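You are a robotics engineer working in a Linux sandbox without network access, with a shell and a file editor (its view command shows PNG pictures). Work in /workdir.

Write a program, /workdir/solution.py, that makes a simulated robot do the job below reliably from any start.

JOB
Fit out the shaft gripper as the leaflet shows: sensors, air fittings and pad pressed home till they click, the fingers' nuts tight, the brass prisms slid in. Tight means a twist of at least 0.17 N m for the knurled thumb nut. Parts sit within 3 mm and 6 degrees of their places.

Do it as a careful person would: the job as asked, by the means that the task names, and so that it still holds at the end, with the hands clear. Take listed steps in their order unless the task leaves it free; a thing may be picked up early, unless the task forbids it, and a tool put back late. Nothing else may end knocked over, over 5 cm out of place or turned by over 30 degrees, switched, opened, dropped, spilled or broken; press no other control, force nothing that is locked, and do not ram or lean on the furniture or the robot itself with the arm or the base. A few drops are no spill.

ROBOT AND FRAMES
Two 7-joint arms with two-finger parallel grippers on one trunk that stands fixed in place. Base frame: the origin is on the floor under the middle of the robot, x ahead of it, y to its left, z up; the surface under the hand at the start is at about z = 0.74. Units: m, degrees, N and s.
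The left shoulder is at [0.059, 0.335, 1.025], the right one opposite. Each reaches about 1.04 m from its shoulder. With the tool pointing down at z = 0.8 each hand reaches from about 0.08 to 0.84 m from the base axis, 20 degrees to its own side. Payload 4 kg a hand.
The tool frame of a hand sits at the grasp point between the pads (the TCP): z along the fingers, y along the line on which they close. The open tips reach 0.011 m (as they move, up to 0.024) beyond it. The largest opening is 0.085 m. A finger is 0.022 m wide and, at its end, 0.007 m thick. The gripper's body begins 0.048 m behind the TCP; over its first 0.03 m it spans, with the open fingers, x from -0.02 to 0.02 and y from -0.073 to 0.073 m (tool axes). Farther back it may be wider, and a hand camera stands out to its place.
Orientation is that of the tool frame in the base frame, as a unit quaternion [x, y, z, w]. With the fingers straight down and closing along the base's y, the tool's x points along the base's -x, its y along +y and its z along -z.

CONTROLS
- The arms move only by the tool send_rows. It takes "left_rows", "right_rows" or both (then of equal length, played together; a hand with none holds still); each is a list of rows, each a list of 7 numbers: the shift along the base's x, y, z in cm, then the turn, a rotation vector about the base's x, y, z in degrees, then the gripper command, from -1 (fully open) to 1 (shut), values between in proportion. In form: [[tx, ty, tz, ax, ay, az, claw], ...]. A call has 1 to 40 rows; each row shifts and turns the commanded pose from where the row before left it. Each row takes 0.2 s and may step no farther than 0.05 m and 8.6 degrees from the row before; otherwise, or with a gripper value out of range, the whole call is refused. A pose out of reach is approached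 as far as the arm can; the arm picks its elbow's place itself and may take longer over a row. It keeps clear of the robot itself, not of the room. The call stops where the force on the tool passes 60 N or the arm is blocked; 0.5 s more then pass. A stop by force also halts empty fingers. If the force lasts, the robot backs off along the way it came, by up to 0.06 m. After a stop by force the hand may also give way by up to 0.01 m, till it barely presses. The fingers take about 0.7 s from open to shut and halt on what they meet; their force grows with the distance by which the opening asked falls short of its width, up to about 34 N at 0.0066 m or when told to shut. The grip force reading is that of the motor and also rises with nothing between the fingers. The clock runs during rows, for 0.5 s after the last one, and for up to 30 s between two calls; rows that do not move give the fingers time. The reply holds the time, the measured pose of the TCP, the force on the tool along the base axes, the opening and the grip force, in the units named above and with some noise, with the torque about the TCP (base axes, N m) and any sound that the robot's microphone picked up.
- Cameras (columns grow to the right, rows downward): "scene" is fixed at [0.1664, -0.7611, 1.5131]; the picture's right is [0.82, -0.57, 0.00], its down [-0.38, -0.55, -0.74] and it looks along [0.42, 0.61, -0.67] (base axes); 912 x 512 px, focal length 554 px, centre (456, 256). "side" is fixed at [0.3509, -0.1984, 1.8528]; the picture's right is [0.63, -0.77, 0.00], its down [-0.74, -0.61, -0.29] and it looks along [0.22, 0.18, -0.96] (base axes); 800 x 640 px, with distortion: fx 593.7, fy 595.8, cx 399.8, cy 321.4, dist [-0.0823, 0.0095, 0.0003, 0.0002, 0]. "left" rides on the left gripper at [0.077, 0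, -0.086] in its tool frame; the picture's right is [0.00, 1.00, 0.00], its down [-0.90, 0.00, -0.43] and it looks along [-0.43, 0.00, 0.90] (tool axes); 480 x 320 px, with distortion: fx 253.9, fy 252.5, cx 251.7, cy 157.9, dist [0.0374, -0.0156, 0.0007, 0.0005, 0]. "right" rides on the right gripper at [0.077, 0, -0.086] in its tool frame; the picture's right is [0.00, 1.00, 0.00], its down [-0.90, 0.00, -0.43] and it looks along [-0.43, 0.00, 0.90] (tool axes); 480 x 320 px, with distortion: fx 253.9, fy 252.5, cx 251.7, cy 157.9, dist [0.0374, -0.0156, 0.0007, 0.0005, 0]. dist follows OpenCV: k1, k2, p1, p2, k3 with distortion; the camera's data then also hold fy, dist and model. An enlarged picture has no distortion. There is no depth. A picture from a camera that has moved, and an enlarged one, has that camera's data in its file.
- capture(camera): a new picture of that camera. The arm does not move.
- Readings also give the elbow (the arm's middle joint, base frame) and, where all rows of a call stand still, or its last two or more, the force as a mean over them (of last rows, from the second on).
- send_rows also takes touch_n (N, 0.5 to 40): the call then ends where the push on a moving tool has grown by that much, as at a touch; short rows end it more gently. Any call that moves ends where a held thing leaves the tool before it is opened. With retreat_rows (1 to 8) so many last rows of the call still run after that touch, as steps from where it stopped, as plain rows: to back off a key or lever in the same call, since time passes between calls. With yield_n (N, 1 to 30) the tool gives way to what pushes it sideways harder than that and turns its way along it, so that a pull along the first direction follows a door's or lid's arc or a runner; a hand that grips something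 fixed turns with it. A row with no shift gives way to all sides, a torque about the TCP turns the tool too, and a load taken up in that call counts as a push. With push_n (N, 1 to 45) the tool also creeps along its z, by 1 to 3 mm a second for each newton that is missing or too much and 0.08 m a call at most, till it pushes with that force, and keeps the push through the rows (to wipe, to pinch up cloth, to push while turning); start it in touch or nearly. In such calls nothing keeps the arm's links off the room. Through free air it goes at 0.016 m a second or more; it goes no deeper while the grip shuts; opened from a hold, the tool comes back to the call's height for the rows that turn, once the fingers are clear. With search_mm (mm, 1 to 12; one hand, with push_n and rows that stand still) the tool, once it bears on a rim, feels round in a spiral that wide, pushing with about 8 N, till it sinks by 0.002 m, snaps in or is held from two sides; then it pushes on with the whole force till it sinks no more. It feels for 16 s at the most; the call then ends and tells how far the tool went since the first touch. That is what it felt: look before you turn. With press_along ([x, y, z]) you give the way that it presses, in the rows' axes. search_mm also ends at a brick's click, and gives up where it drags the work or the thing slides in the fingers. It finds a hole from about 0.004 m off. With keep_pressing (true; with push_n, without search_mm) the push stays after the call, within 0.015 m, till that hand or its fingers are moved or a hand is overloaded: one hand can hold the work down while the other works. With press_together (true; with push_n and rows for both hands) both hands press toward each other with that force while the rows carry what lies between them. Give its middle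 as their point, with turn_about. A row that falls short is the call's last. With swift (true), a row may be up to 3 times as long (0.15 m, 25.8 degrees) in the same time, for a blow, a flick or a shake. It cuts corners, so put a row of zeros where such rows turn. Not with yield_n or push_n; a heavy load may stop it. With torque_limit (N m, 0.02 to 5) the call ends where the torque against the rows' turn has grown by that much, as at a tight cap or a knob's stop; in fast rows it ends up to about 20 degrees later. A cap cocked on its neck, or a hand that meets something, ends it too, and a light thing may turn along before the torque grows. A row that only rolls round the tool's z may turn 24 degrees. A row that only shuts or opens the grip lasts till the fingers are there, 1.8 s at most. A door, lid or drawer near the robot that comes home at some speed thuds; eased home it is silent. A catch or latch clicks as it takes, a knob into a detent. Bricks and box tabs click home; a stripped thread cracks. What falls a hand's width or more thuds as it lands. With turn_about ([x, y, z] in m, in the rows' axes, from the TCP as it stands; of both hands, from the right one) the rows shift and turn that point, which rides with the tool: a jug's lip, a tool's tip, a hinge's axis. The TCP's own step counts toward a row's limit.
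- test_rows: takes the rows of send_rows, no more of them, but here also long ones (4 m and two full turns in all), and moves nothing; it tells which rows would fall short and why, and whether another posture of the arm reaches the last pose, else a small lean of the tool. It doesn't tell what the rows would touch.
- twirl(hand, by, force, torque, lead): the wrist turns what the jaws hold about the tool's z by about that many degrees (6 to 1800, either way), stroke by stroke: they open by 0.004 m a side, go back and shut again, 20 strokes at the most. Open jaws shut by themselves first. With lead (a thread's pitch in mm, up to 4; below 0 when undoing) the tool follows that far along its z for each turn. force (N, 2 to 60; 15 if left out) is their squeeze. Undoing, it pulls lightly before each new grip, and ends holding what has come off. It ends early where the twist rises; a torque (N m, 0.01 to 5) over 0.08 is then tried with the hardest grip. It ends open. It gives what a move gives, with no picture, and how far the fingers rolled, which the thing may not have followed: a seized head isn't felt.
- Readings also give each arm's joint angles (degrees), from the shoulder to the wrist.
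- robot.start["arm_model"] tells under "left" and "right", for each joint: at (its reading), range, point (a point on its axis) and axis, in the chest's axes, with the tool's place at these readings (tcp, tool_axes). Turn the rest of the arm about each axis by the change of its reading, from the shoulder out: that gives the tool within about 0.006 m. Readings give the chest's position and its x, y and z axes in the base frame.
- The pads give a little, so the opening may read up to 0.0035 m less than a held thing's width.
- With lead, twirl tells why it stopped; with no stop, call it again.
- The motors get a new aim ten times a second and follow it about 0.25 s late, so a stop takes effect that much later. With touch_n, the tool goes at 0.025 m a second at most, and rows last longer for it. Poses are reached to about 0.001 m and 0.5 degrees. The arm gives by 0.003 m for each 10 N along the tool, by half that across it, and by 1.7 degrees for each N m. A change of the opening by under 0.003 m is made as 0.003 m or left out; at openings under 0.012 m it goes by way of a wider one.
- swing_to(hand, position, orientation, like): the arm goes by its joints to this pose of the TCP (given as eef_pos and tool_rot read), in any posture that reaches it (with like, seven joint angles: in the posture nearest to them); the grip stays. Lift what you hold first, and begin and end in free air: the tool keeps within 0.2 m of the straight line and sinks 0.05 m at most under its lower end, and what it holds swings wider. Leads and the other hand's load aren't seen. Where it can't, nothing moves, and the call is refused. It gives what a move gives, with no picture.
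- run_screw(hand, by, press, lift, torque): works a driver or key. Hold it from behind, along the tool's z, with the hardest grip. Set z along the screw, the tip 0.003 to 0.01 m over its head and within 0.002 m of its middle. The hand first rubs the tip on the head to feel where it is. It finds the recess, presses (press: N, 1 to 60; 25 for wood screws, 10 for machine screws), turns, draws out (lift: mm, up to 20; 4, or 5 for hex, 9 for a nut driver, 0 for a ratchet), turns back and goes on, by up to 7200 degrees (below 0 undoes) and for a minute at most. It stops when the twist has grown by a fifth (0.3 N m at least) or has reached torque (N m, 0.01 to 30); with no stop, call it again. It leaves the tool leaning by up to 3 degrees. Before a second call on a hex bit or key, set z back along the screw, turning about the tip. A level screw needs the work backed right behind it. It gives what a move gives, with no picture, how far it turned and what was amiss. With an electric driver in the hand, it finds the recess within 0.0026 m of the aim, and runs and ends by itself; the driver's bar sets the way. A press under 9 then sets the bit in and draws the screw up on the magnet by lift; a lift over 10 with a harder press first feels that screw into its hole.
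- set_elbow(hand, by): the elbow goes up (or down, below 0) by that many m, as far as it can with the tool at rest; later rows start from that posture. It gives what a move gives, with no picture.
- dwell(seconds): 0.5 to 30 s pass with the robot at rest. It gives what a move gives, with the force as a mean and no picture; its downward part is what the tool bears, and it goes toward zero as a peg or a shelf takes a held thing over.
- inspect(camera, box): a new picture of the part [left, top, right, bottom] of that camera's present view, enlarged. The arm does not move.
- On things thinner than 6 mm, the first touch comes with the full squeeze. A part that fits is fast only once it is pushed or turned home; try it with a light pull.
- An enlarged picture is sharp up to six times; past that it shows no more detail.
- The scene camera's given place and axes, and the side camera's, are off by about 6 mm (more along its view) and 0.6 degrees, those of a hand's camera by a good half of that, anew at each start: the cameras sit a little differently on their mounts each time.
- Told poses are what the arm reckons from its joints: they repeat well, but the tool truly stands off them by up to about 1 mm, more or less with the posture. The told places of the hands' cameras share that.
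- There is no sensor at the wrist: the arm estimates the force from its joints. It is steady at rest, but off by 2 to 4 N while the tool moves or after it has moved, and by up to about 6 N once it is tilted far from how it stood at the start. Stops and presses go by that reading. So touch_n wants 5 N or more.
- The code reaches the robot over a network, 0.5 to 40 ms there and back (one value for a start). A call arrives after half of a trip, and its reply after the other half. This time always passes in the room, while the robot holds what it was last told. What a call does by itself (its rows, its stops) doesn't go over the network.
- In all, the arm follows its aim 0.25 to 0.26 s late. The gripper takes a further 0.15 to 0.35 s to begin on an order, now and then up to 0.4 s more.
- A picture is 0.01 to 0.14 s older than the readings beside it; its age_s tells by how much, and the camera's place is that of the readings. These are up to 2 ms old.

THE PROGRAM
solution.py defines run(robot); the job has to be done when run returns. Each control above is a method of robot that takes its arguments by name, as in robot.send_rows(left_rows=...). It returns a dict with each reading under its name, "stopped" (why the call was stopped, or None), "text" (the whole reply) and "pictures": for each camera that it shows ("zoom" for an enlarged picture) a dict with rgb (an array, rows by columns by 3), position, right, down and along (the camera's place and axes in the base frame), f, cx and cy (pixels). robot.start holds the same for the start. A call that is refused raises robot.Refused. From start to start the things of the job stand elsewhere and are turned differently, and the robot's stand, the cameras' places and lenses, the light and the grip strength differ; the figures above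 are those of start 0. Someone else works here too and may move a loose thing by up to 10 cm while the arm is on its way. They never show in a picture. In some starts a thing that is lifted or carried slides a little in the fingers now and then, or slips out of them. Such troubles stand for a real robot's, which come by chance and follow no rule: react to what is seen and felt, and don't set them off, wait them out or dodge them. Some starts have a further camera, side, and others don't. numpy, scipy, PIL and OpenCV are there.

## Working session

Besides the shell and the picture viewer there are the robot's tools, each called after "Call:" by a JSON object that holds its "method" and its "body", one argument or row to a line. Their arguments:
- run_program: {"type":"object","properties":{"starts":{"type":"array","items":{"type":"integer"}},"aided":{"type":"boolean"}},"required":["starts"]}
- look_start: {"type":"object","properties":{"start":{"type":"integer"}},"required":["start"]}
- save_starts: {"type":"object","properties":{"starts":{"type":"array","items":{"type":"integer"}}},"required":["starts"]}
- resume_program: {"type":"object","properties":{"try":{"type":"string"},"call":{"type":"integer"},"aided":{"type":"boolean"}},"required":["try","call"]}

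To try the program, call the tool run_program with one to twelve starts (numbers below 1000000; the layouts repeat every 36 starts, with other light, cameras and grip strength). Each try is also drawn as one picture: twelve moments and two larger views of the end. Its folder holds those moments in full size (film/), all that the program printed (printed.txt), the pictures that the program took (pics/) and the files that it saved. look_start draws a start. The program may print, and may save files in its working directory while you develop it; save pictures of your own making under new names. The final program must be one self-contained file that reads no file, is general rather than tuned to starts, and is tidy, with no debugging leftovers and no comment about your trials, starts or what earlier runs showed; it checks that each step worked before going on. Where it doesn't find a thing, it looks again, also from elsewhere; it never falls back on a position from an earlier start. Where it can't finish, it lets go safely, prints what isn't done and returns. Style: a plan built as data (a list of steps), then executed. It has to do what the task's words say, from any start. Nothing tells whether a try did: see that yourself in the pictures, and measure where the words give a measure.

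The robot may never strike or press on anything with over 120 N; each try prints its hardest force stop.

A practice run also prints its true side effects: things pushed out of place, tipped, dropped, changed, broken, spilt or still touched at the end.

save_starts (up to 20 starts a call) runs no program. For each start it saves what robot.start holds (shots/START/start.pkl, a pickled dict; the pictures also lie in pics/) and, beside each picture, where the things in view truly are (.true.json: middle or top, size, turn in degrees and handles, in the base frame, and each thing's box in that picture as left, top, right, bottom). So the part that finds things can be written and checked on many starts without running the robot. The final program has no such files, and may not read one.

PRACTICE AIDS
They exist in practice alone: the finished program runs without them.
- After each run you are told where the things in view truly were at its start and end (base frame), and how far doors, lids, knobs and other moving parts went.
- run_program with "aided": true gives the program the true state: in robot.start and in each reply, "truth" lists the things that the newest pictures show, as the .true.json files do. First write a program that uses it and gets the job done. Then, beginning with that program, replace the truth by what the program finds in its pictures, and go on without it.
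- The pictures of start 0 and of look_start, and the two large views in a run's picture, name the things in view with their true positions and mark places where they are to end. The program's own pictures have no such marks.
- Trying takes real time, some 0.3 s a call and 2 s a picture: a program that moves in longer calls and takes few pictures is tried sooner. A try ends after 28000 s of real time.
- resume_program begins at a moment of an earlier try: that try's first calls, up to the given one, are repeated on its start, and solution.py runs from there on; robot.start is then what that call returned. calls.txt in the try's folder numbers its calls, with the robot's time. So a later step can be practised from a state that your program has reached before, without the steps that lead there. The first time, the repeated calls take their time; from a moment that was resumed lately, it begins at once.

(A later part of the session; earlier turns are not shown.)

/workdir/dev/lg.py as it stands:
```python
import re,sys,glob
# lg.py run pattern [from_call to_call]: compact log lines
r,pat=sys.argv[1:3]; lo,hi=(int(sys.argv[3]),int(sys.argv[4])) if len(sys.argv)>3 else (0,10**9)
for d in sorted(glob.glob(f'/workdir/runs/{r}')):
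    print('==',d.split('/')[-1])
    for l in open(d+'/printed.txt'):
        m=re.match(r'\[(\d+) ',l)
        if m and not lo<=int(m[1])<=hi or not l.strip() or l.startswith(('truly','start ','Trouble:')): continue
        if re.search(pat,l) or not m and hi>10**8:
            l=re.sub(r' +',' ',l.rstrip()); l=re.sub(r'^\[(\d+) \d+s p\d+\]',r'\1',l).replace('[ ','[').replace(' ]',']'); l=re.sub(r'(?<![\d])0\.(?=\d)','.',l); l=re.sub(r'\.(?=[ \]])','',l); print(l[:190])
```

```bash
cd /workdir; cat src/i_look.py; cat dev/drop.py dev/drop2.py dev/full.py dev/hook.py
```

```text
# ---------------------------------------------------------------- looking over the bench

PARK = (0.44, 0.52, 1.07, 120)
STATIONS = [(0.37, 0.12, 1.06, 30), (0.67, 0.12, 1.02, 35), (0.67, 0.42, 1.02, 55), (0.42, 0.45, 1.06, 60)]
OTHER_STATIONS = [(0.5, 0.5, 1.04, 230), (0.7, 0.3, 1.0, 250), (0.62, 0.0, 1.02, 170), (0.42, 0.2, 1.02, 280)]


class Workplace:
    """The two hands and what they have seen: the body, the loose parts and all that is in the way."""

    def __init__(self, robot):
        self.hands = [Hand(robot, name) for name in SIDES]
        self.mishaps = (Trouble, robot.Refused)
        self.hand = None        # the one at work
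        self.body = self.holder = None
        self.body_for = {}      # the body's pose as each arm reckons it
        self.loose = []
        self.fitted = {}        # for each step, its part's pose in the body's frame
        self.overviews = []     # whole pictures, each with its map of green
        self.first_looks = {}   # for each hand and station, its picture before anything was moved
        self.explained = []     # all that was ever found in the overviews, as (shape, pose)
        self.bare, self.foreign = bare_and_foreign([], [])

    def standing(self, but=None):
        """All known things, as (shape, pose); but leaves out a loose thing, a step's part or a shape."""
        things = [(BODY, self.body), (HOLDER, self.holder)]
        things += [(step.kind.shape, self.body @ T) for step, T in self.fitted.items() if step is not but]
        things += [(thing.kind.shape, thing.pose) for thing in self.loose if thing is not but]
        return [(shape, T) for shape, T in things if T is not None and shape is not but]

    def room(self, but=None):
        return Room(self.foreign, self.standing(but))

    # -- getting about

    @staticmethod
    def station(hand, place):
        x, y, z, yaw = place
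        return pointing_down(x, y * hand.side, z, yaw * hand.side)

    def park(self, hand):
        goal = self.station(hand, PARK)
        if norm((goal - hand.pose)[:3, 3]) > 0.09:
            self.travel(hand, goal)
        if abs(hand.joints[2]) > 45 or hand.joints[1] < 5:
            hand.swing(goal)

    def use(self, hand):
        """Gets the other hand out of this one's way."""
        if hand is not self.hand:
            self.park(self.hands[hand is self.hands[0]])
            self.hand, self.body = hand, self.body_for.get(hand, self.body)

    def travel(self, hand, goal, load=(), descend=True):
        """Goes up, across and down to a goal, with the hand and the points of its load above all that is known."""
        points = np.vstack([hand_outline(hand.opening), np.reshape(load, (-1, 3))])
        room, start = self.room(), hand.pose
        level = max(max(T[2, 3], TABLE_Z + 0.095 - (points @ T[2, :3]).min()) for T in (start, goal))
        for _ in range(4):
            ends = [hand.eased(raised(T, level - T[2, 3])) for T in (start, goal)]
            lift = 0.012 + max(room.lift_needed(apply(T, points)) for T in hand.path(ends, 0.015)[1])
            if lift < 0.002:
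                break
            level += lift
        up, down = ([hand.eased(raised(T, height)) for height in (0.02, 0.05) if T[2, 3] + height < level - 0.01]
                    for T in (start, goal))
        hand.move(*up, *ends, *(down[::-1] + [goal] if descend else []))

    def nearest_hand(self, point):
        return min(self.hands, key=lambda hand: norm(point - hand.shoulder) - 0.06 * (hand is self.hand))

    def face(self, point, distance, roll):
        """Brings a camera to bear on a point; tells whose it is."""
        hand = self.nearest_hand(point)
        self.use(hand)
        self.travel(hand, hand.viewpoint(point, distance, roll), descend=False)
        hand.set_opening(WIDEST)
        return hand

    # -- the body and the cameras

    @staticmethod
    def body_in_view(view):
        T = spot_body(view)
        turns = [T @ flat(0, 0, 0, half + yaw) for half in (0, 180) for yaw in range(-6, 7, 3)]
        found = recognise(view, BODY, turns, apply(T, BODY.middle), 0.09, sigma=(0.01, 0.01, 0.004, 0.3, 0.3, 4), pixel=2 * MM)
        note("spot", view.n, round(found.score, 2), round(found.in_sight, 2))
        if found.score > SURE and found.in_sight > 0.6:
            return flat(*found.pose[:2, 3], TABLE_Z, yaw_of(found.pose))
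        return None

    def find_body(self):
        for place, hand in itertools.product([None] + STATIONS + OTHER_STATIONS, self.hands):
            if place:
                self.use(hand)
                self.travel(hand, self.station(hand, place))
            self.body = self.body_in_view(hand.look())
            if self.body is not None:
                return
        raise DeadEnd("the gripper's body was not found")

    def calibrate(self, hand):
        """Finds how a camera sits on its hand, and where the body is for that hand, from the jaws and the body."""
        of_body, of_jaws = [], []
        for roll, opening in ((120, 0.06), (30, 0.025)):
            self.travel(hand, hand.viewpoint(apply(self.body, (0, 0, DECK_TOP * MM)), 0.17, roll))
            hand.set_opening(opening)
            of_body.append(hand.look(apply(self.body, BODY.corners), 0.01))
            of_jaws.append(hand.look(np.vstack([apply(hand.pose @ T, JAW.corners) for T in jaw_poses(opening)]), 0.01))
            of_jaws[-1].covers = []
        jaws = [(view, T) for view in of_jaws for T in jaw_poses(view.opening)]

        def error(x):
            return pose(x[:3], x[3:6])

        def body(x):
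            return self.body @ pose(x[6:9], x[9:12])

        def jaws_in_camera(x):
            return [inverse(CAMERA_MOUNT @ error(x)) @ T for _, T in jaws]

        def all_in_camera(x):
            return jaws_in_camera(x) + [inverse(v.tool @ CAMERA_MOUNT @ error(x)) @ body(x) for v in of_body]

        sigma = [0.004] * 3 + [0.4] * 3 + [0.01, 0.01, 0.001, 0.05, 0.05, 1.0]
        sightings = [(view, JAW, ()) for view, _ in jaws]
        guesses = itertools.product((-6, -3, 0, 3, 6), (-4, 0, 4), (-6, 0, 6))
        x, _ = max((fit_edges(sightings, jaws_in_camera, sigma, (5, 3, 2, 1), np.pad(guess, (0, 9)) * MM) for guess in guesses),
                   key=lambda fit: support_of(fit[1]))
        sightings += [(view, BODY, ()) for view in of_body]
        x, matches = fit_edges(sightings, all_in_camera, sigma, (8, 5, 3, 2, 1, 0.6, 0.5), x)
        note("CAL", hand.name, np.round(x * np.tile([1000] * 3 + [1] * 3, 2), 2), [round(m.support(), 2) for m in matches])
        if support_of(matches) < LIKELY:
            raise Trouble(f"the {hand.name} camera could not be set against the jaws and the body")
        hand.mount_error = error(x)
        self.body = self.body_for[hand] = flat(*body(x)[:3, 3], yaw_of(body(x)))

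    def follow_body(self, views, reach, covers=()):
        """Brings the body's pose up to date, if it shows within reach (mm) of where it was."""
        sigma = (0.6 * reach * MM, 0.6 * reach * MM, 1e-5, 1e-3, 1e-3, (reach / 5) ** 2)
        reaches = [r for r in (12, 8, 5, 3, 2, 1.5, 1, 0.6, 0.4) if r <= reach]
        found = refine(views, BODY, self.body, sigma, reaches, self.standing(but=BODY) + list(covers))
        note("body", views[0].n, round(found.score, 2), delta(self.body, found.pose)[[0, 1, 5]])
        if found.score > PASSABLE:
            self.body_for = {hand: found.pose @ inverse(self.body) @ T for hand, T in self.body_for.items()}
            self.body = found.pose
        return found.score > PASSABLE

    def refind_body(self):
        """Looks for the body round where it was, in case it has been pushed."""
        for roll in (60, -60, 120):
            middle = apply(self.body, BODY.middle)
            hand = self.face(middle, 0.2, roll)
            turns = [self.body @ flat(0, 0, 0, yaw) for yaw in range(-30, 31, 3)]
            found = recognise(hand.look(), BODY, turns, middle, 0.11, pixel=2 * MM)
            note("refind", round(found.score, 2), delta(self.body, found.pose))
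            if found.score > LIKELY:
                moved = flat(*found.pose[:2, 3], self.body[2, 3], yaw_of(found.pose)) @ inverse(self.body)
                self.body, self.body_for = moved @ self.body, {h: moved @ T for h, T in self.body_for.items()}
                return
        raise Trouble("the gripper's body is no longer to be seen")

    # -- the loose parts

    def enter(self, thing):
        self.loose = [other for other in self.loose if norm(thing.middle - other.middle) > 0.012] + [thing]
        self.explained.append((thing.kind.shape, thing.pose))

    def overview(self, hand):
        """A whole picture, from which the places of things that were seen from farther off are bettered."""
        view = hand.look()
        self.overviews.append((view, np.float32(colour_maps(view)["green"])))
        for thing in self.loose:
            distance = norm(thing.middle - view.eye)
            if distance < 0.9 * thing.seen_from:
                found = refine([view], thing.kind.shape, thing.pose, ON_BENCH, (6, 4, 3, 2), self.standing(but=thing))
                if found.score > SURE and found.in_sight > 0.9:
                    note("   better", thing.kind.name, round(found.score, 2), wdelta(thing.pose, found.pose)[[0, 1, 5]])
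                    thing.pose, thing.seen_from = found.pose, distance
        return view

    def sightings(self, view, shape, attitudes, mask, patch):
        """The things of a shape that rest on the bench at the patches of a mask, each from a closer look."""
        sure = SURE - 0.07 * (shape is NUT)     # a knurled outline never fits as well as a smooth one
        for place in blobs(view, mask, np.mean([apply(T, shape.middle)[2] for T in attitudes]), patch, 30 * patch):
            x, y, _ = apply(inverse(self.body), place)
            if abs(x) < 0.45 and abs(y) < 0.65:
                covers = self.standing(but=shape if shape is HOLDER else None)
                closer = self.hand.look(place, 2 * shape.radius)
                found = recognise(closer, shape, attitudes, place, shape.radius, covers)
                note("  ", closer.n, np.round(apply(found.pose, shape.middle), 3), round(tilt_of(found.pose)), round(found.score, 2))
                if found.score > sure and found.in_sight > 0.6 and (shape is HOLDER or sunk(shape, found.pose, covers) < 0.002):
                    self.explained.append((shape, found.pose))
                    yield found

    def scan(self, view, kind, rests, new=False):
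        """Enters the parts of a kind that rest on the bench in a picture; tells whether there were any."""
        mask = (colour_maps(view)[kind.colour] > 0.5) & (unexplained(view, self.standing(), 56) | new)
        attitudes = [T for rest in rests for T in all_round(rest, 360 if kind.round and abs(rest[2, 2]) > 0.99 else 7.5)]
        known = list(self.loose)
        for found in self.sightings(view, kind.shape, attitudes, mask, kind.patch):
            self.enter(Thing(kind, found.pose, found.score, norm(found.pose[:3, 3] - view.eye)))
        return self.loose != known

    def find_holder(self, view):
        """Enters the wooden holder and the sensors that stand in it."""
        mask = (colour_maps(view)["wood"] > 0.5) & unexplained(view, self.standing(but=HOLDER), 70)
        turns = all_round(flat(0, 0, TABLE_Z), 6)[:30]
        for holder in itertools.islice(self.sightings(view, HOLDER, turns, mask, 1.5e-3), 1):
            self.holder = holder.pose
            for T in (self.holder @ on_body(x, 0, 8) for x in (-28, 28)):
                closer = self.hand.look(apply(T, SENSOR.corners), 0.01)
                found = refine([closer], SENSOR, T, ON_BENCH, (3, 2, 1, 0.6), [(HOLDER, self.holder)])
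                note("HOLE", closer.n, round(found.score, 2), round(found.in_sight, 2), wdelta(T, found.pose)[:3])
                if found.score > LIKELY and found.in_sight > 0.4:
                    self.enter(Thing(SENSORS, found.pose, found.score))

    def map_bench(self):
        self.bare, self.foreign = bare_and_foreign(self.overviews, self.explained + self.standing())
        for view, _ in self.overviews:
            view.lighten()

    def look_from(self, hand, place):
        self.use(hand)
        self.travel(hand, self.station(hand, place))
        hand.set_opening(WIDEST, wait=hand.opening < WIDEST - 0.002)
        return self.overview(hand)

    def survey(self):
        for hand in self.hands:
            hand.swing(self.station(hand, (0.42, 0.22, 1.08, 30)))
        self.find_body()
        for hand in self.hands:
            self.use(hand)
            self.calibrate(hand)
            self.explained.append((BODY, self.body))
            for place in STATIONS:
                view = self.first_looks[hand, place] = self.look_from(hand, place)
                if sum(thing.kind is SENSORS for thing in self.loose) < 2:
                    self.find_holder(view)
                for kind in (k for k in KINDS if k is not SENSORS):
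                    self.scan(view, kind, rests_of(kind)[:1])
        self.map_bench()
        return True

    def study(self, view, kind, new):
        """Looks from three sides at what is new in a picture, for a part that lies on or against something."""
        shape, room = kind.shape, self.room()
        coloured = cv2.dilate(np.uint8(new & (colour_maps(view)[kind.colour] > 0.4)), np.ones((7, 7))) > 0
        for spot in blobs(view, new & coloured, TABLE_Z + 0.04, kind.patch, 0.01)[:3]:
            on_ray = np.vstack([view.on_level(view.project(spot), TABLE_Z + z * MM) for z in (100, 70, 40, 15)])
            places = [p for p in on_ray if room.lift_needed(p[None]) > -0.03 and not room.blocks(p[None] + 0.012 * UP)]
            if places:
                views = [self.face(np.mean(places, axis=0), 0.1, roll).look(places, 1.3 * shape.radius + 0.01)
                         for roll in (130, 15, -100)]
                found = locate(views, kind, places, self.standing())
                note("STUDY", views[0].n, len(places), np.round(apply(found.pose, shape.middle), 3), round(tilt_of(found.pose)), round(found.score, 2), round(found.in_sight, 2))
                keep("study", views[0].n, kind.name, places, state(self))
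                if found.score > LIKELY and found.in_sight > 0.4:
                    self.enter(Thing(kind, found.pose, found.score))
                    return True
        return False

    def lookouts(self, kind, near):
        """Whole pictures, those of the place where a part went missing first, each with what is new in it."""
        def round_about(*ways):
            for distance, roll in ways:
                yield self.overview(self.face(np.r_[near[:2], TABLE_Z], distance, roll)), False

        def from_stations(stations, disregarded):
            for hand, place in sorted(itertools.product(self.hands, stations),
                                      key=lambda s: norm((self.station(*s) @ CAMERA_MOUNT)[:2, 3] - near[:2])):
                view, earlier = self.look_from(hand, place), self.first_looks.get((hand, place))
                parts = [(shape, T) for shape, T in self.standing() if any(shape is k.shape for k in disregarded)]
                yield view, earlier is not None and changed(view, earlier, parts)

        return itertools.chain(round_about((0.2, 60)), from_stations(STATIONS, KINDS),
                               round_about((0.24, -60), (0.28, 125), (0.28, 0)), from_stations(STATIONS, [kind]),
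                               from_stations(OTHER_STATIONS, KINDS))

    def search(self, kind, near):
        """Looks for one more part of a kind; tells whether one turned up."""
        for thing in (t for t in self.loose if not t.fallen):
            thing.seen_from = np.inf
        turned_up = False
        for view, new in self.lookouts(kind, near):
            self.find_holder(view)
            turned_up = self.scan(view, kind, rests_of(kind), new) or self.study(view, kind, new)
            if turned_up:
                break
        self.map_bench()
        return turned_up

    def clear_spot(self, thing, room):
        """A place on the bare bench, with much room round it, that both hands reach."""
        grid = coarse_grid()[..., :2]
        bench = cv2.morphologyEx(np.uint8(self.bare), cv2.MORPH_CLOSE, np.ones((25, 25)))
        clearance = depth_inside(bench & (room.heights[2::COARSE, 2::COARSE] == 0)) * COARSE * MM
        nearer, farther = np.sort([np.linalg.norm(grid - hand.shoulder[:2], axis=-1) for hand in self.hands], axis=0)
        merit = (np.minimum(clearance, 0.08) - 0.3 * np.maximum(farther - 0.62, 0) - 0.3 * np.maximum(0.45 - nearer, 0)
                 - 0.01 * np.linalg.norm(grid - thing.middle[:2], axis=-1))
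        return grid[np.unravel_index(merit.argmax(), merit.shape)]
RNG=np.random.default_rng()
DROP={'armed':False,'rows':(4,10)}
_travel=Workplace.travel
def travel(self,hand,goal,load=(),descend=True):
    if len(load) and DROP['armed']:
        DROP['armed']=False
        def play(steps):
            k=int(min(RNG.integers(*DROP['rows']),len(steps)-2))-1
            op=1-2*(hand.opening+.012)/WIDEST
            rows=[[float(v) for v in (*(np.array(s[:3])*100),*s[3:],1.0 if i<k else op)] for i,s in enumerate(steps[:k+3])]
            hand.read(hand.robot.send_rows(**{hand.name+'_rows':rows})); hand.hold_still(2); hand.set_opening(0)
            note('DROPPED row',k,np.round(apply(inverse(self.body),hand.pose[:3,3]),3))
            raise Trouble('dropped')
        hand.play=play
        try: return _travel(self,hand,goal,load,descend)
        finally: del hand.play
    return _travel(self,hand,goal,load,descend)
Workplace.travel=travel
Fitter.tighten=lambda s,st:None
ORDER=(0,1,3,5,7,11,15)
def run(robot):
    W=Fitter(Spy(robot))
    try:
        W.survey(); dump(W)
        note('FOUND',[sum(t.kind is k for t in W.loose) for k in KINDS])
        for i in ORDER:
            DROP['armed']=True
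            ok=W.persist(W.advance,PLAN[i]); dump(W)
            note('STEPDONE' if ok else 'FAILED',i,'fallen left',[t.kind.name for t in W.loose if t.fallen],'missing',W.at_hand(PLAN[i].kind)[1])
            if not ok and i==7: break
    except Exception: traceback.print_exc(file=sys.stdout)
    dump(W); print(' '*3000)
ATTEMPTS=8
DROP['rows']=(4,17)
FORCE=[0]
_choose=Fitter.choose
def choose(self,step):
    m=_choose(self,step)
    if m and m.thing.fallen and not m.thing.upright and FORCE[0]:
        FORCE[0]=0
        if self.drag_clear(m.thing): m=_choose(self,step)
    return m
Fitter.choose=choose
def run(robot):
    W=Fitter(Spy(robot))
    try:
        W.survey(); dump(W)
        note('FOUND',[sum(t.kind is k for t in W.loose) for k in KINDS])
        for i in range(19):
            DROP['armed']=True; FORCE[0]=RNG.random()<PDRAG
            if i>10 and PLAN[7+(i-7)%4] not in W.fitted: continue
            ok=W.persist(W.advance,PLAN[i]); dump(W)
            note('STEPDONE' if ok else 'FAILED',i,'fallen left',[t.kind.name for t in W.loose if t.fallen],'missing',W.at_hand(PLAN[i].kind)[1])
        W.persist(W.review)
    except Exception: traceback.print_exc(file=sys.stdout)
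    dump(W); print(' '*3000)
ATTEMPTS=12; PDRAG=.3
def run(robot):
    W=Fitter(Spy(robot)); to_do=list(PLAN)
    try:
        if W.persist(W.survey):
            dump(W); note('FOUND',[sum(t.kind is k for t in W.loose) for k in KINDS])
            while to_do and W.persist(W.advance,to_do[0]): to_do.pop(0); dump(W)
            W.persist(W.review)
        W.persist(W.stand_clear)
    except Exception: traceback.print_exc(file=sys.stdout)
    note('FAILED' if to_do or len(W.fitted)<19 else 'ALLDONE',len(to_do))
    dump(W); print(' '*3000)

# ---- dev hooks
import pickle, time, traceback, sys
np.set_printoptions(suppress=True,linewidth=200,precision=3)
LOG=[]; KEPT=[]; SNAPS=[]; CALLS=[]; NOW=[0.]
def note(*a): print(f'[{len(CALLS)} {NOW[0]:.0f}s p{len(LOG)}]',*a,flush=True)
def keep(*a): KEPT.append(a)
class Spy:
    def __init__(s,r): s._r=r
    def __getattr__(s,n):
        f=getattr(s._r,n)
        if n in('start','Refused'): return f
        def g(**k):
            r=f(**k); NOW[0]=r.get('time_s',NOW[0]); CALLS.append((n,k,{a:b for a,b in r.items() if a not in('pictures','text')}))
            if r.get('heard'): note('HEARD',r['heard'])
            if r.get('stopped') and 'as much as was asked' not in r['stopped']: note('STOPPED',r['stopped'][:150])
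            return r
        return g
_look=Hand.look
def look(self,*a,**k):
    v=_look(self,*a,**k); v.n=len(LOG)
    LOG.append((self.name,dict(f=v.f,cx=v.centre[0]+.5,cy=v.centre[1]+.5),v.tool,v.opening,self.camera_in_tool)); return v
Hand.look=look
def state(W):
    return dict(call=len(CALLS),pic=len(LOG),body=W.body,body_for={h.name:b for h,b in W.body_for.items()},holder=W.holder,loose=[(t.kind.name,t.pose,t.score) for t in W.loose],
        fitted={PLAN.index(s):T for s,T in W.fitted.items()},hand=W.hand and W.hand.name,claw={h.name:h.claw for h in W.hands},bare=W.bare,foreign=W.foreign,mount={h.name:h.mount_error for h in W.hands})
def dump(W):
    SNAPS.append(state(W)); pickle.dump((LOG,SNAPS[-1],SNAPS,KEPT,CALLS),open('log.pkl','wb'))
def restore(W,path,i=None):
    d=pickle.load(open(path,'rb')); st=d[1] if i is None else d[2][i]
    K={k.name:k for k in KINDS}
    W.body=st['body']; W.holder=st['holder']; W.bare,W.foreign=st['bare'],st['foreign']
    W.loose=[Thing(K[n],T,s) for n,T,s in st['loose']]; W.fitted={PLAN[i]:T for i,T in st['fitted'].items()}; W.hand=next(h for h in W.hands if h.name==st['hand'])
    base=(W.bare,W.foreign); W.map_bench=lambda:None
    for h in W.hands: h.claw=st['claw'][h.name]
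    for h in W.hands: h.mount_error=st['mount'][h.name]; W.body_for[h]=st['body_for'][h.name]
def delta(A,B): 
    D=inverse(A)@B; return np.round(np.r_[D[:3,3]*1000,Rotation.from_matrix(D[:3,:3]).as_rotvec(degrees=True)],1)+0
def wdelta(A,B): return np.round(np.r_[(B[:3,3]-A[:3,3])*1000,turn_between(A,B)],1)+0
```

```bash
cd /workdir; cat src/f_hand.py; python dev/lg.py '027_start72' '.' | awk '$1>=1135 && $1<=1275' | cut -c1-200
```

```text
# ---------------------------------------------------------------- one arm with its camera

DOWN = pose(rotvec=(0, 180, 0))
SHOULDER = np.array([0.059, 0.335, 1.025])
ROW_SHIFT, ROW_TURN, MOST_ROWS = 0.04, 8.0, 40
UPPER_ARM, FOREARM, WRIST_BACK, LONGEST = 0.4208, 0.3143, 0.3095, 0.731
MOST_BEND, MOST_ROLL, MOST_LEAN = 108.0, 182.0, 72.0
GIVE = 1.7      # degrees for each N m


class Trouble(Exception):
    """An attempt did not work out."""


class DeadEnd(Trouble):
    """Another attempt would not help."""


def pointing_down(x, y, z, yaw=0.0):
    """A tool pose with the jaws straight down; at yaw 0 the camera looks away from the robot."""
    return flat(x, y, z, yaw) @ DOWN


def backed(T, distance):
    """A tool pose, raised on a way that keeps what is between the jaws midway between them."""
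    return shifted(T, distance * unit(UP - T[2, 1] * T[:3, 1]))


def lean_and_yaw(T):
    """Splits a tool pose into a lean from straight down (a rotation vector) and a yaw."""
    lean = least_turn(-UP, T[:3, 2])
    return lean, yaw_of(pose(rotvec=-lean) @ T @ DOWN)


def steps_along(poses, turn_pace=8.5):
    """The shifts (m) and turns (degrees) that lead from each pose to the next."""
    steps = []
    for here, there in zip(poses, poses[1:]):
        step = np.r_[there[:3, 3] - here[:3, 3], turn_between(here, there)]
        pieces = int(norm(step[3:]) / turn_pace) + 1
        steps += [step / pieces] * pieces
    return steps


class Hand:
    def __init__(self, robot, name):
        self.robot, self.name = robot, name
        self.side = 1 if name == "left" else -1
        self.shoulder = SHOULDER * (1, self.side, 1)
        self.lens = robot.capture(camera=name)["pictures"][name]
        self.mount_error = np.eye(4)
        self.claw = -1.0
        self.sounds = []
        self.shunned = []       # tool poses at which something went wrong
        self.read(robot.start)

    def read(self, reply):
        self.pose = pose(reply[self.name + "_eef_pos"])
        self.pose[:3, :3] = Rotation.from_quat(reply[self.name + "_tool_rot"]).as_matrix()
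        self.opening = reply[self.name + "_opening"]
        self.force = np.array(reply[self.name + "_wrist_force"])
        self.torque = np.array(reply[self.name + "_ft_torque"])
        self.joints = np.array(reply[self.name + "_joint angles"])
        if reply.get("heard"):
            self.sounds.append(str(reply["heard"]))
        return reply

    @property
    def camera_in_tool(self):
        return CAMERA_MOUNT @ self.mount_error

    @property
    def holds(self):
        return self.claw > 0.99 and self.opening > 0.004

    @property
    def clicks(self):
        return sum("snap" in sound or "click" in sound for sound in self.sounds)

    # -- what it can reach

    def to_wrist(self, tools):
        return tools[..., :3, 3] - WRIST_BACK * tools[..., :3, 2] - self.shoulder

    def posture(self, tools):
        """The seven joint angles, with the elbow on top, for a tool pose or an array of them."""
        x, y, z = (tools[..., :3, i] for i in range(3))
        to_wrist = self.to_wrist(tools)
        span, way = np.linalg.norm(to_wrist, axis=-1, keepdims=True), unit(to_wrist)
        across = unit(np.cross(UP, way))
        cosine = np.clip((FOREARM ** 2 + span ** 2 - UPPER_ARM ** 2) / (2 * FOREARM * span), -1, 1)
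        forearm = cosine * way + np.sqrt(1 - cosine ** 2) * np.cross(across, way)
        upper_arm = unit(to_wrist - FOREARM * forearm)
        swing, twist, roll = self.side * np.degrees(np.arctan2(
            [-way[..., 1], dot(z, across), -dot(forearm, y)],
            [way[..., 0], dot(z, np.cross(across, forearm)), dot(forearm, x)]))
        return np.array([swing, angle_between(UP, upper_arm), 0 * swing, angle_between(upper_arm, forearm),
                         twist, angle_between(forearm, z), roll])

    def effort(self, tools, lift):
        """How awkward each of an array of tool poses is; infinite where it, or a lift from it, is out of reach."""
        to_wrist, lean = self.to_wrist(tools), angle_between(-UP, tools[..., :3, 2])
        span, stretch = np.sort(np.linalg.norm([to_wrist, to_wrist + lift * UP], axis=-1), axis=0)
        able = (stretch < LONGEST) & (span > 0.27) & (lean < MOST_LEAN) & (np.abs(tools[..., 2, 1]) < 0.6)
        tools, lean = tools[able], lean[able]
        twist, bend, roll = np.abs(self.posture(tools)[4:])
        cost = (0.25 * lean + 10 * ramp(lean, 45, 65) + 40 * np.abs(tools[:, 2, 1])
                + 15 * ramp(stretch[able], LONGEST - 0.016, LONGEST) ** 2 + roll / 60 + 30 * ramp(roll, 135, 165)
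                + 30 * ramp(bend, 30, 15) + 30 * ramp(bend, MOST_BEND - 10, MOST_BEND) + 30 * ramp(twist, 95, 125))
        for T in self.shunned:
            cost += 15 * ((np.abs(tools - T) < (0.35, 0.35, 0.35, 0.02)).all((1, 2)))
        efforts = np.full(able.shape, np.inf)
        efforts[able] = np.where((bend < MOST_BEND) & (twist < 125), cost, np.inf)
        return efforts

    def eased(self, T):
        """The pose, tipped outward and shifted toward the shoulder as far as it takes to be in reach."""
        outward = unit(self.to_wrist(T) * (1, 1, 0))
        leans = (turned(T, np.cross(outward, UP) * lean) for lean in range(0, 90, 2))
        T = next((L for L in leans if self.posture(L)[5] < MOST_BEND), T)
        to_wrist = self.to_wrist(T)
        excess = norm(to_wrist[:2]) - np.sqrt(max(LONGEST ** 2 - to_wrist[2] ** 2, 0.01))
        return shifted(T, -max(excess, 0) * outward)

    def viewpoint(self, point, distance, roll):
        """A pose that points at a point from a distance, leaning no more than the reach asks for.

        roll is the last joint's angle: at 0 the camera looks toward the shoulder, at 180 away from it.
        """
        outward = unit((point - self.shoulder) * (1, 1, 0))
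        T = pointing_down(*(point + distance * UP), np.degrees(np.arctan2(*outward[1::-1])) + 180 - self.side * roll)
        leans = (turned(T, np.cross(outward, UP) * lean, point) for lean in range(0, 60, 2))
        return next((L for L in leans if norm(self.to_wrist(L)) < LONGEST - 0.015), self.eased(T))

    # -- moving

    def send(self, steps, **options):
        """Plays steps with the present grip; tells why they ended early, if they did.

        Rows count to two decimals, so the way is rounded as a whole, not step by step.
        """
        way = np.round(np.cumsum(steps, axis=0) * (100, 100, 100, 1, 1, 1), 2)
        rows = [[*row, self.claw] for row in np.diff(way, axis=0, prepend=0).tolist()]
        reply = self.read(self.robot.send_rows(**{self.name + "_rows": rows}, **options))
        return reply["stopped"] or next((f"{key}: {reply[key]}" for key in reply if "out of reach" in key), None)

    def hold_still(self, rows=2):
        self.send([np.zeros(6)] * rows)

    def path(self, goals, pace):
        """For each goal, the poses that lead to it, turning the way round that the last joint allows."""
        legs, here, roll = [], self.pose, self.joints[6]
        for goal in goals:
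            (lean0, yaw0), (lean1, yaw1) = lean_and_yaw(here), lean_and_yaw(goal)
            roll += wrap(self.posture(goal)[6] - self.posture(here)[6] + self.side * (yaw1 - yaw0))
            turn = min((wrap(yaw1 - yaw0) + k * 360 for k in (-1, 0, 1)),
                       key=lambda t: abs(t) + 30 * max(abs(roll - self.side * t) - MOST_ROLL, 0))
            roll = np.clip(roll - self.side * turn, -175, 175)
            start, way = here[:3, 3], goal[:3, 3] - here[:3, 3]
            n = int(np.ceil(max(norm(way) / pace, np.hypot(turn, norm(lean1 - lean0)) / ROW_TURN) - 1e-4))
            legs.append([turned(pointing_down(*(start + s * way), yaw0 + s * turn), lean0 + s * (lean1 - lean0))
                         for s in np.linspace(0, 1, n + 1)])
            here = goal
        return legs

    def steps_through(self, goals, pace=ROW_SHIFT):
        return [step for leg in self.path(goals, pace) for step in steps_along(leg)]

    def play(self, steps):
        for first in range(0, len(steps), MOST_ROWS):
            stop = self.send(steps[first:first + MOST_ROWS])
            if stop:
                raise Trouble(f"the {self.name} arm stopped: {stop}")

    def move(self, *goals):
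        self.play(self.steps_through(goals) + [np.zeros(6)] * 2)

    def settle_at(self, goal):
        """Goes to a goal nearby and corrects what it missed it by."""
        for _ in range(3):
            self.move(goal)
            if norm((self.pose - goal)[:2, 3]) < 0.4 * MM:
                break

    def swing(self, goal):
        """Goes to a goal high over the bench by the joints, which brings the elbow back on top."""
        self.read(self.robot.swing_to(hand=self.name, position=goal[:3, 3].tolist(), like=self.posture(goal).tolist(),
                                      orientation=Rotation.from_matrix(goal[:3, :3]).as_quat().tolist()))

    def feel(self, *goals, touch=6.0):
        """Goes slowly through goals until something is touched; tells how far above the last the tool is then."""
        pace = max(0.005, norm((goals[-1] - self.pose)[:3, 3]) / 25)
        self.send(self.steps_through(goals, pace)[:MOST_ROWS] or [np.zeros(6)], touch_n=touch)
        return (self.pose - goals[-1])[2, 3]

    def press(self, force, deepest, free):
        """Pushes straight down, giving way sideways, till a click, the force or the depth, and lets up again.

        free is the force reading in free air.
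        """
        start, sent, clicks = self.pose[:3, 3], np.zeros(3), self.clicks
        inward = unit((self.shoulder - start) * (1, 1, 0))
        for _ in range(30):
            felt = self.force - free
            if felt[2] > (min(force, 10) if self.clicks > clicks else force) or self.pose[2, 3] < deepest:
                break
            down = 2.5 * MM * ramp(norm(felt[:2]), 5, 2)
            step = np.r_[np.clip(felt[:2] * 0.2 * MM, -MM, MM), -down] + 0.12 * down * inward
            if self.send([np.r_[step, 0, 0, 0]]):
                return
            sent += step
        note("press", np.round((self.pose[:3, 3] - start) * 1000, 1), self.force - free)
        self.send([np.r_[self.pose[:3, 3] - start - sent, 0, 0, 0] / 3] * 3)

    def set_opening(self, opening, wait=True):
        self.claw = float(np.clip(1 - 2 * opening / WIDEST, -1, 1))
        if wait:
            self.hold_still(1)

    # -- looking

    def look(self, points=None, margin=0.0):
        """A picture enlarged round points of the base frame; with none, the whole view."""
        height, width = self.lens["rgb"].shape[:2]
        size = np.array([width, height], float)
        middle, half = size / 2, size / 2
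        if points is not None:
            seen = apply(inverse(self.pose @ self.camera_in_tool), np.atleast_2d(points))
            depth = np.maximum(seen[:, 2:], 0.03)
            pixels = self.lens["f"] * seen[:, :2] / depth + (self.lens["cx"], self.lens["cy"])
            rim = self.lens["f"] * margin / depth
            low, high = (pixels - rim).min(0), (pixels + rim).max(0)
            half = size / 2 * np.clip(((high - low) / size).max(), 1 / 6, 1)
            middle = np.clip((low + high) / 2, half, size - half)
        frame = [int(round(v)) for v in (*(middle - half), *(middle + half))]
        picture = self.robot.inspect(camera=self.name, box=frame)["pictures"]["zoom"]
        return View(picture, self.pose, self.camera_in_tool, self.opening)
1139 486 [.639 -.385 .752] 0 .8
1140 HOLE 487 .03 .8 [.6 -.1 0]
1141 HOLE 488 .05 .8 [.6 -.2 0]
1152 better prism .83 [-.8 .9 -.8]
1153 494 [.639 -.384 .751] 0 .86
1154 HOLE 495 .1 .8 [1.4 -.3 0]
1155 HOLE 496 .11 .8 [.1 -.6 0]
1156 497 [.555 .08 .751] 67 .32
1161 better thumb nut .89 [.1 1.1 0]
1165 501 [.639 -.387 .752] 0 .78
1166 HOLE 502 .09 .8 [-.1 .1 0]
1167 HOLE 503 .09 .8 [-1.4 -2.6 0]
1170 505 [.646 .455 .751] 67 .12
1171 506 [.191 .388 .752] 90 .09
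1171 take left cost 12 lean 15 15 y (0, 0, 18.5) .0 [.848 .212 .752] seat
1173 pre 507 .82 [.7 -.1 .3 0 0 0]
1177 watch 508 .68 [-.1 .1 0] .7 .0247
1179 watch 509 .62 [-.2 .3 -.5] .74 .0247
1180 body 510 .8 [.3 -.6 .1]
1182 watch 511 .74 [.1 .4 -.1] .74 .0247
1183 body 512 .75 [.2 .3 0]
1186 miss [1.6 -1.3 18.9 -.3 -.4 0] [-5.7 5.4 43.4]
1206 press [-.2 0 0] [-.7 1.6 9.9]
1207 at [1.4 -.6 18.9 .1 .1 0] [-1.8 .8 2.5]
1208 watch 513 .72 [0 1.1 12] .81 .0243
1210 watch 514 .73 [0 .1 -.4] .8 .0243
1211 body 515 .78 [0 -.2 0]
1213 STOPPED stopped in row 2 (left hand): the force on the tool passed its limit at 72 N (the readings are from after the stop); the commanded pose is now the mea
1213 GIVE UP the left arm stopped: stopped in row 2 (left hand): the force on the tool passed its limit at 72 N (the readings are from after the stop); the commanded pose is now the measured
1215 watch 516 .61 [-.1 .1 -.3] .72 .0243
1217 down [.3 .1 1.6 0 .4 .1]
1223 refind .58 [0 .1 .6 0 0 0]
1223 TROUBLE the left arm stopped: stopped in row 2 (left hand): the force on the tool passed its limit at 72 N (the readings are from after the stop); the commanded pose is now the measured
1223 STEP screw a thumb nut onto the front left stud
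1223 take left cost 12 lean 15 15 y (0, 0, 18.5) .0 [.848 .212 .752] seat
1226 pre 518 .82 [.1 .2 0 0 0 0]
1230 watch 519 .66 [-.1 .1 .1] .69 .0243
1232 watch 520 .73 [0 -.1 .1] .74 .0243
1233 body 521 .77 [.2 -.2 -.2]
1235 watch 522 .75 [-.1 0 .3] .77 .0243
1236 body 523 .77 [-.2 .7 0]
1239 miss [3.8 -2.8 18.8 -.5 -.9 .3] [3.4 -4 36.8]
1261 STOPPED stopped in row 1 (left hand): the arm was blocked; the commanded pose is now the measured one
1261 at [1.4 -1 18.4 -1.8 -3.2 .2] [-3.7 -1.4 3.9]
1262 watch 524 .49 [-.3 .2 -11.2] .5 .0243
1265 check 525 .52 [.6 .1 7 -.1 0 0]
1265 STEPDONE 13 fallen left ['throttle valve'] missing 1
1265 STEP screw a thumb nut onto the front right stud
1269 better prism .72 [.5 -1.3 2.9]
1269 better prism .82 [-1.3 -1.9 -.6]
1269 better prism .76 [-.9 -1.4 .2]
1269 better prism .8 [-.5 -.9 -.8]
1270 527 [.639 -.386 .752] 0 .79
1271 HOLE 528 .07 .79 [-.1 4.8 0]
1272 HOLE 529 .05 .8 [-.2 6.4 0]
1273 530 [.608 -.605 .751] 67 .05
1275 better prism .77 [.6 .9 -1.6]
```

```bash
cd /workdir; ls runs/027_start72 | head -20; grep -n "FAINT\|PASSABLE,\|LIKELY," src/*.py | head -5; python dev/lg.py '027*' 'DROPPED|HEARD' | cut -c1-120 | awk 'NR<=70'
```

```text
calls.txt
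film
film.png
log.pkl
pics
printed.txt
solution.py
src/e_find.py:143:SURE, LIKELY, PASSABLE, FAINT = 0.62, 0.48, 0.4, 0.33
src/j_job.py:75:            if found.in_sight > 0.3 and found.score < FAINT:
src/j_job.py:197:        if found.score < FAINT:
== 027_start72
91 DROPPED row 9 [.002 .001 .125]
138 HEARD snap
151 DROPPED row 9 [.001 .023 .161]
198 HEARD snap
211 DROPPED row 7 [-.001 -.062 .145]
265 HEARD snap
278 DROPPED row 12 [-.068 -.011 .127]
339 HEARD snap
352 DROPPED row 7 [-.082 -.026 .125]
382 DROPPED row 8 [-.078 .037 .138]
427 HEARD snap
442 DROPPED row 8 [-.025 -.119 .139]
497 HEARD snap
510 DROPPED row 6 [.036 .042 .194]
582 HEARD thud
584 DROPPED row 7 [-.082 .197 .216]
627 HEARD thud
629 DROPPED row 4 [-.004 .272 .195]
673 DROPPED row 9 [-.045 .131 .217]
753 HEARD thud
755 DROPPED row 4 [.082 -.038 .184]
799 HEARD thud
801 DROPPED row 12 [.037 -.098 .183]
866 DROPPED row 13 [-.036 .092 .139]
1383 DROPPED row 15 [.037 .018 .195]
1428 HEARD thud
1430 DROPPED row 6 [-.069 -.27 .195]
1522 HEARD thud
1524 DROPPED row 3 [-.139 -.237 .195]
1557 HEARD thud
1559 DROPPED row 5 [-.015 -.135 .195]
== 027_start73
84 DROPPED row 8 [-.002 -.001 .128]
121 HEARD snap
135 DROPPED row 10 [-.003 .063 .161]
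207 HEARD snap
221 DROPPED row 7 [-.001 -.063 .145]
266 HEARD snap
280 DROPPED row 9 [-.082 .025 .125]
336 HEARD snap
349 DROPPED row 10 [-.082 -.025 .125]
402 HEARD snap
416 DROPPED row 10 [-.082 .076 .138]
457 HEARD snap
470 HEARD thud
472 DROPPED row 10 [-.083 -.075 .138]
634 HEARD snap
647 DROPPED row 9 [.036 .042 .194]
729 DROPPED row 10 [.046 .117 .215]
790 HEARD thud
792 DROPPED row 5 [-.103 -.041 .171]
823 HEARD thud
825 DROPPED row 7 [-.125 -.038 .171]
869 DROPPED row 15 [.036 .094 .138]
922 HEARD thud
924 DROPPED row 7 [.085 .181 .184]
978 DROPPED row 14 [-.037 .107 .138]
1046 DROPPED row 6 [-.051 .173 .129]
1144 HEARD thud, thud
1146 DROPPED row 8 [-.043 -.112 .195]
1219 HEARD thud
1221 DROPPED row 8 [.037 -.019 .195]
1263 HEARD thud
1265 DROPPED row 3 [-.083 -.388 .196]
== 027_start74
96 DROPPED row 13 [-.001 -.001 .126]
135 HEARD snap
149 DROPPED row 9 [-.002 .06 .162]
198 HEARD snap
```

```bash
cd /workdir; python dev/lg.py '027*' 'review' | cut -c1-70 | paste - - - | column -t -s$'\t'
```

```text
bash: column: command not found
```

```bash
cd /workdir; python dev/lg.py '027*' 'review' | sed 's/^[0-9]* review//' | cut -c1-60 | paste - - - - ; tail -c 3300 runs/027_start72/printed.txt | head -c 200;  tail -c 300 runs/027_start72/printed.txt; tail -3 runs/027_start72/calls.txt | cut -c1-200
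```

```text
== 027_start72	 0 .84 .97 [-.1 .1 1.1]	 1 .59 .78 [.4 .3 .3]	 2 .66 .78 [.2 .2 .5]
 3 .0 .0 [-.5 -.2 0]	 5 .66 .67 [-.2 0 .4]	 6 .76 .7 [0 0 .9]	 7 .9 .61 [0 -.2 0]
 8 .91 .42 [.1 .3 .4]	 9 .82 .58 [.1 0 -.1]	 10 .92 .46 [0 .4 .3]	 11 .72 1.0 [0 .2 6.2]
 12 .79 1.0 [.1 .1 6]	 13 .6 .94 [0 -.1 6.6]	 15 .77 .55 [.1 -.6 -.3]	 16 .68 .77 [.4 .7 0]
 17 .82 .52 [.8 -.3 .1]	 18 .73 .79 [.4 .7 0]	== 027_start73	 0 .77 .96 [.3 -.4 .9]
 1 .69 .78 [.3 -.3 .1]	 2 .65 .78 [.7 0 .5]	 3 .73 .69 [0 -.1 0]	 4 .67 .77 [.1 0 .3]
 5 .76 .62 [0 -.1 .6]	 6 .62 .58 [-.3 -.2 .1]	 7 .89 .42 [.2 -.3 .2]	 8 .91 .57 [0 0 -.3]
 9 .87 .4 [0 -.6 -.2]	 10 .84 .8 [0 -.1 -.2]	 11 .8 1.0 [.1 -.4 5.4]	 12 .73 1.0 [0 -.4 6.2]
 13 .82 1.0 [.2 -.2 5.8]	 14 .73 .88 [-.1 -.4 5]	 15 .71 .77 [.3 -.3 -.5]	 16 .82 .47 [.3 0 -.3]
 17 .72 .78 [.3 -.9 -.3]	== 027_start74	 0 .82 .96 [0 -.2 -.1]	 1 .76 .77 [.4 0 -.3]
 2 .66 .77 [.3 -.5 -.1]	 3 .59 .74 [-.1 .1 -.5]	 4 .6 .69 [-.3 .1 -.6]	 5 .76 .58 [.2 .1 0]
 6 .7 .71 [.1 .1 .2]	 7 .89 .43 [.2 -.2 0]	 8 .9 .63 [.1 -.2 -.5]	 9 .78 .41 [.3 -.1 -.1]
 10 .84 .85 [-.1 -.2 -.6]	 11 .79 1.0 [.2 -.2 5.6]	 12 .75 1.0 [-.2 -.5 6]	 13 .79 1.0 [.3 -.3 5.9]
 15 .69 .76 [-.9 -.6 -.3]	 16 .6 .42 [-.5 -.1 2.4]	 17 .71 .78 [.9 -.4 -1]	== 027_start75
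 0 .77 1.0 [-.2 -.1 .7]	 1 .6 .78 [.6 -.9 1.6]	 2 .53 .78 [.3 -.1 .6]	 3 .67 .69 [-.1 0 -.1]
 4 .62 .86 [0 -.2 .2]	 5 .73 .76 [-.2 -.1 .3]	 6 .69 .6 [0 .1 .5]	 7 .87 .44 [-.1 -.2 .3]
 8 .92 .45 [-.1 -.4 .2]	 9 .83 .46 [-.1 -.4 .3]	 10 .87 .78 [-.1 .1 0]	 11 .79 1.0 [0 0 5.5]
 12 .6 1.0 [1.1 -.6 4.2]	 13 .81 1.0 [-.2 -.2 6]	 14 .73 .85 [.1 -.4 6]	 15 .72 .73 [-.5 -.3 -.2]
 16 .75 .58 [-.3 -.3 .3]	 17 .68 .77 [.5 -1 .2]		
view 12 0.79 1.0 [0.1 0.1 6. ]
[1589 3260s p656] review 13 0.6 0.94 [ 0.  -0.1  6.6]
[1589 3260s p656] review 15 0.77 0.55 [ 0.1 -0.6 -0.3]
[1589 3260s p656] review 16 0.68 0.77 [0.4 0.7 0. ]
[1589 32                                                                                                                                                                                                                                                                                                           
1587 3259.4 s send_rows
1588 3260.2 s send_rows
1589 3260.2 s inspect
```

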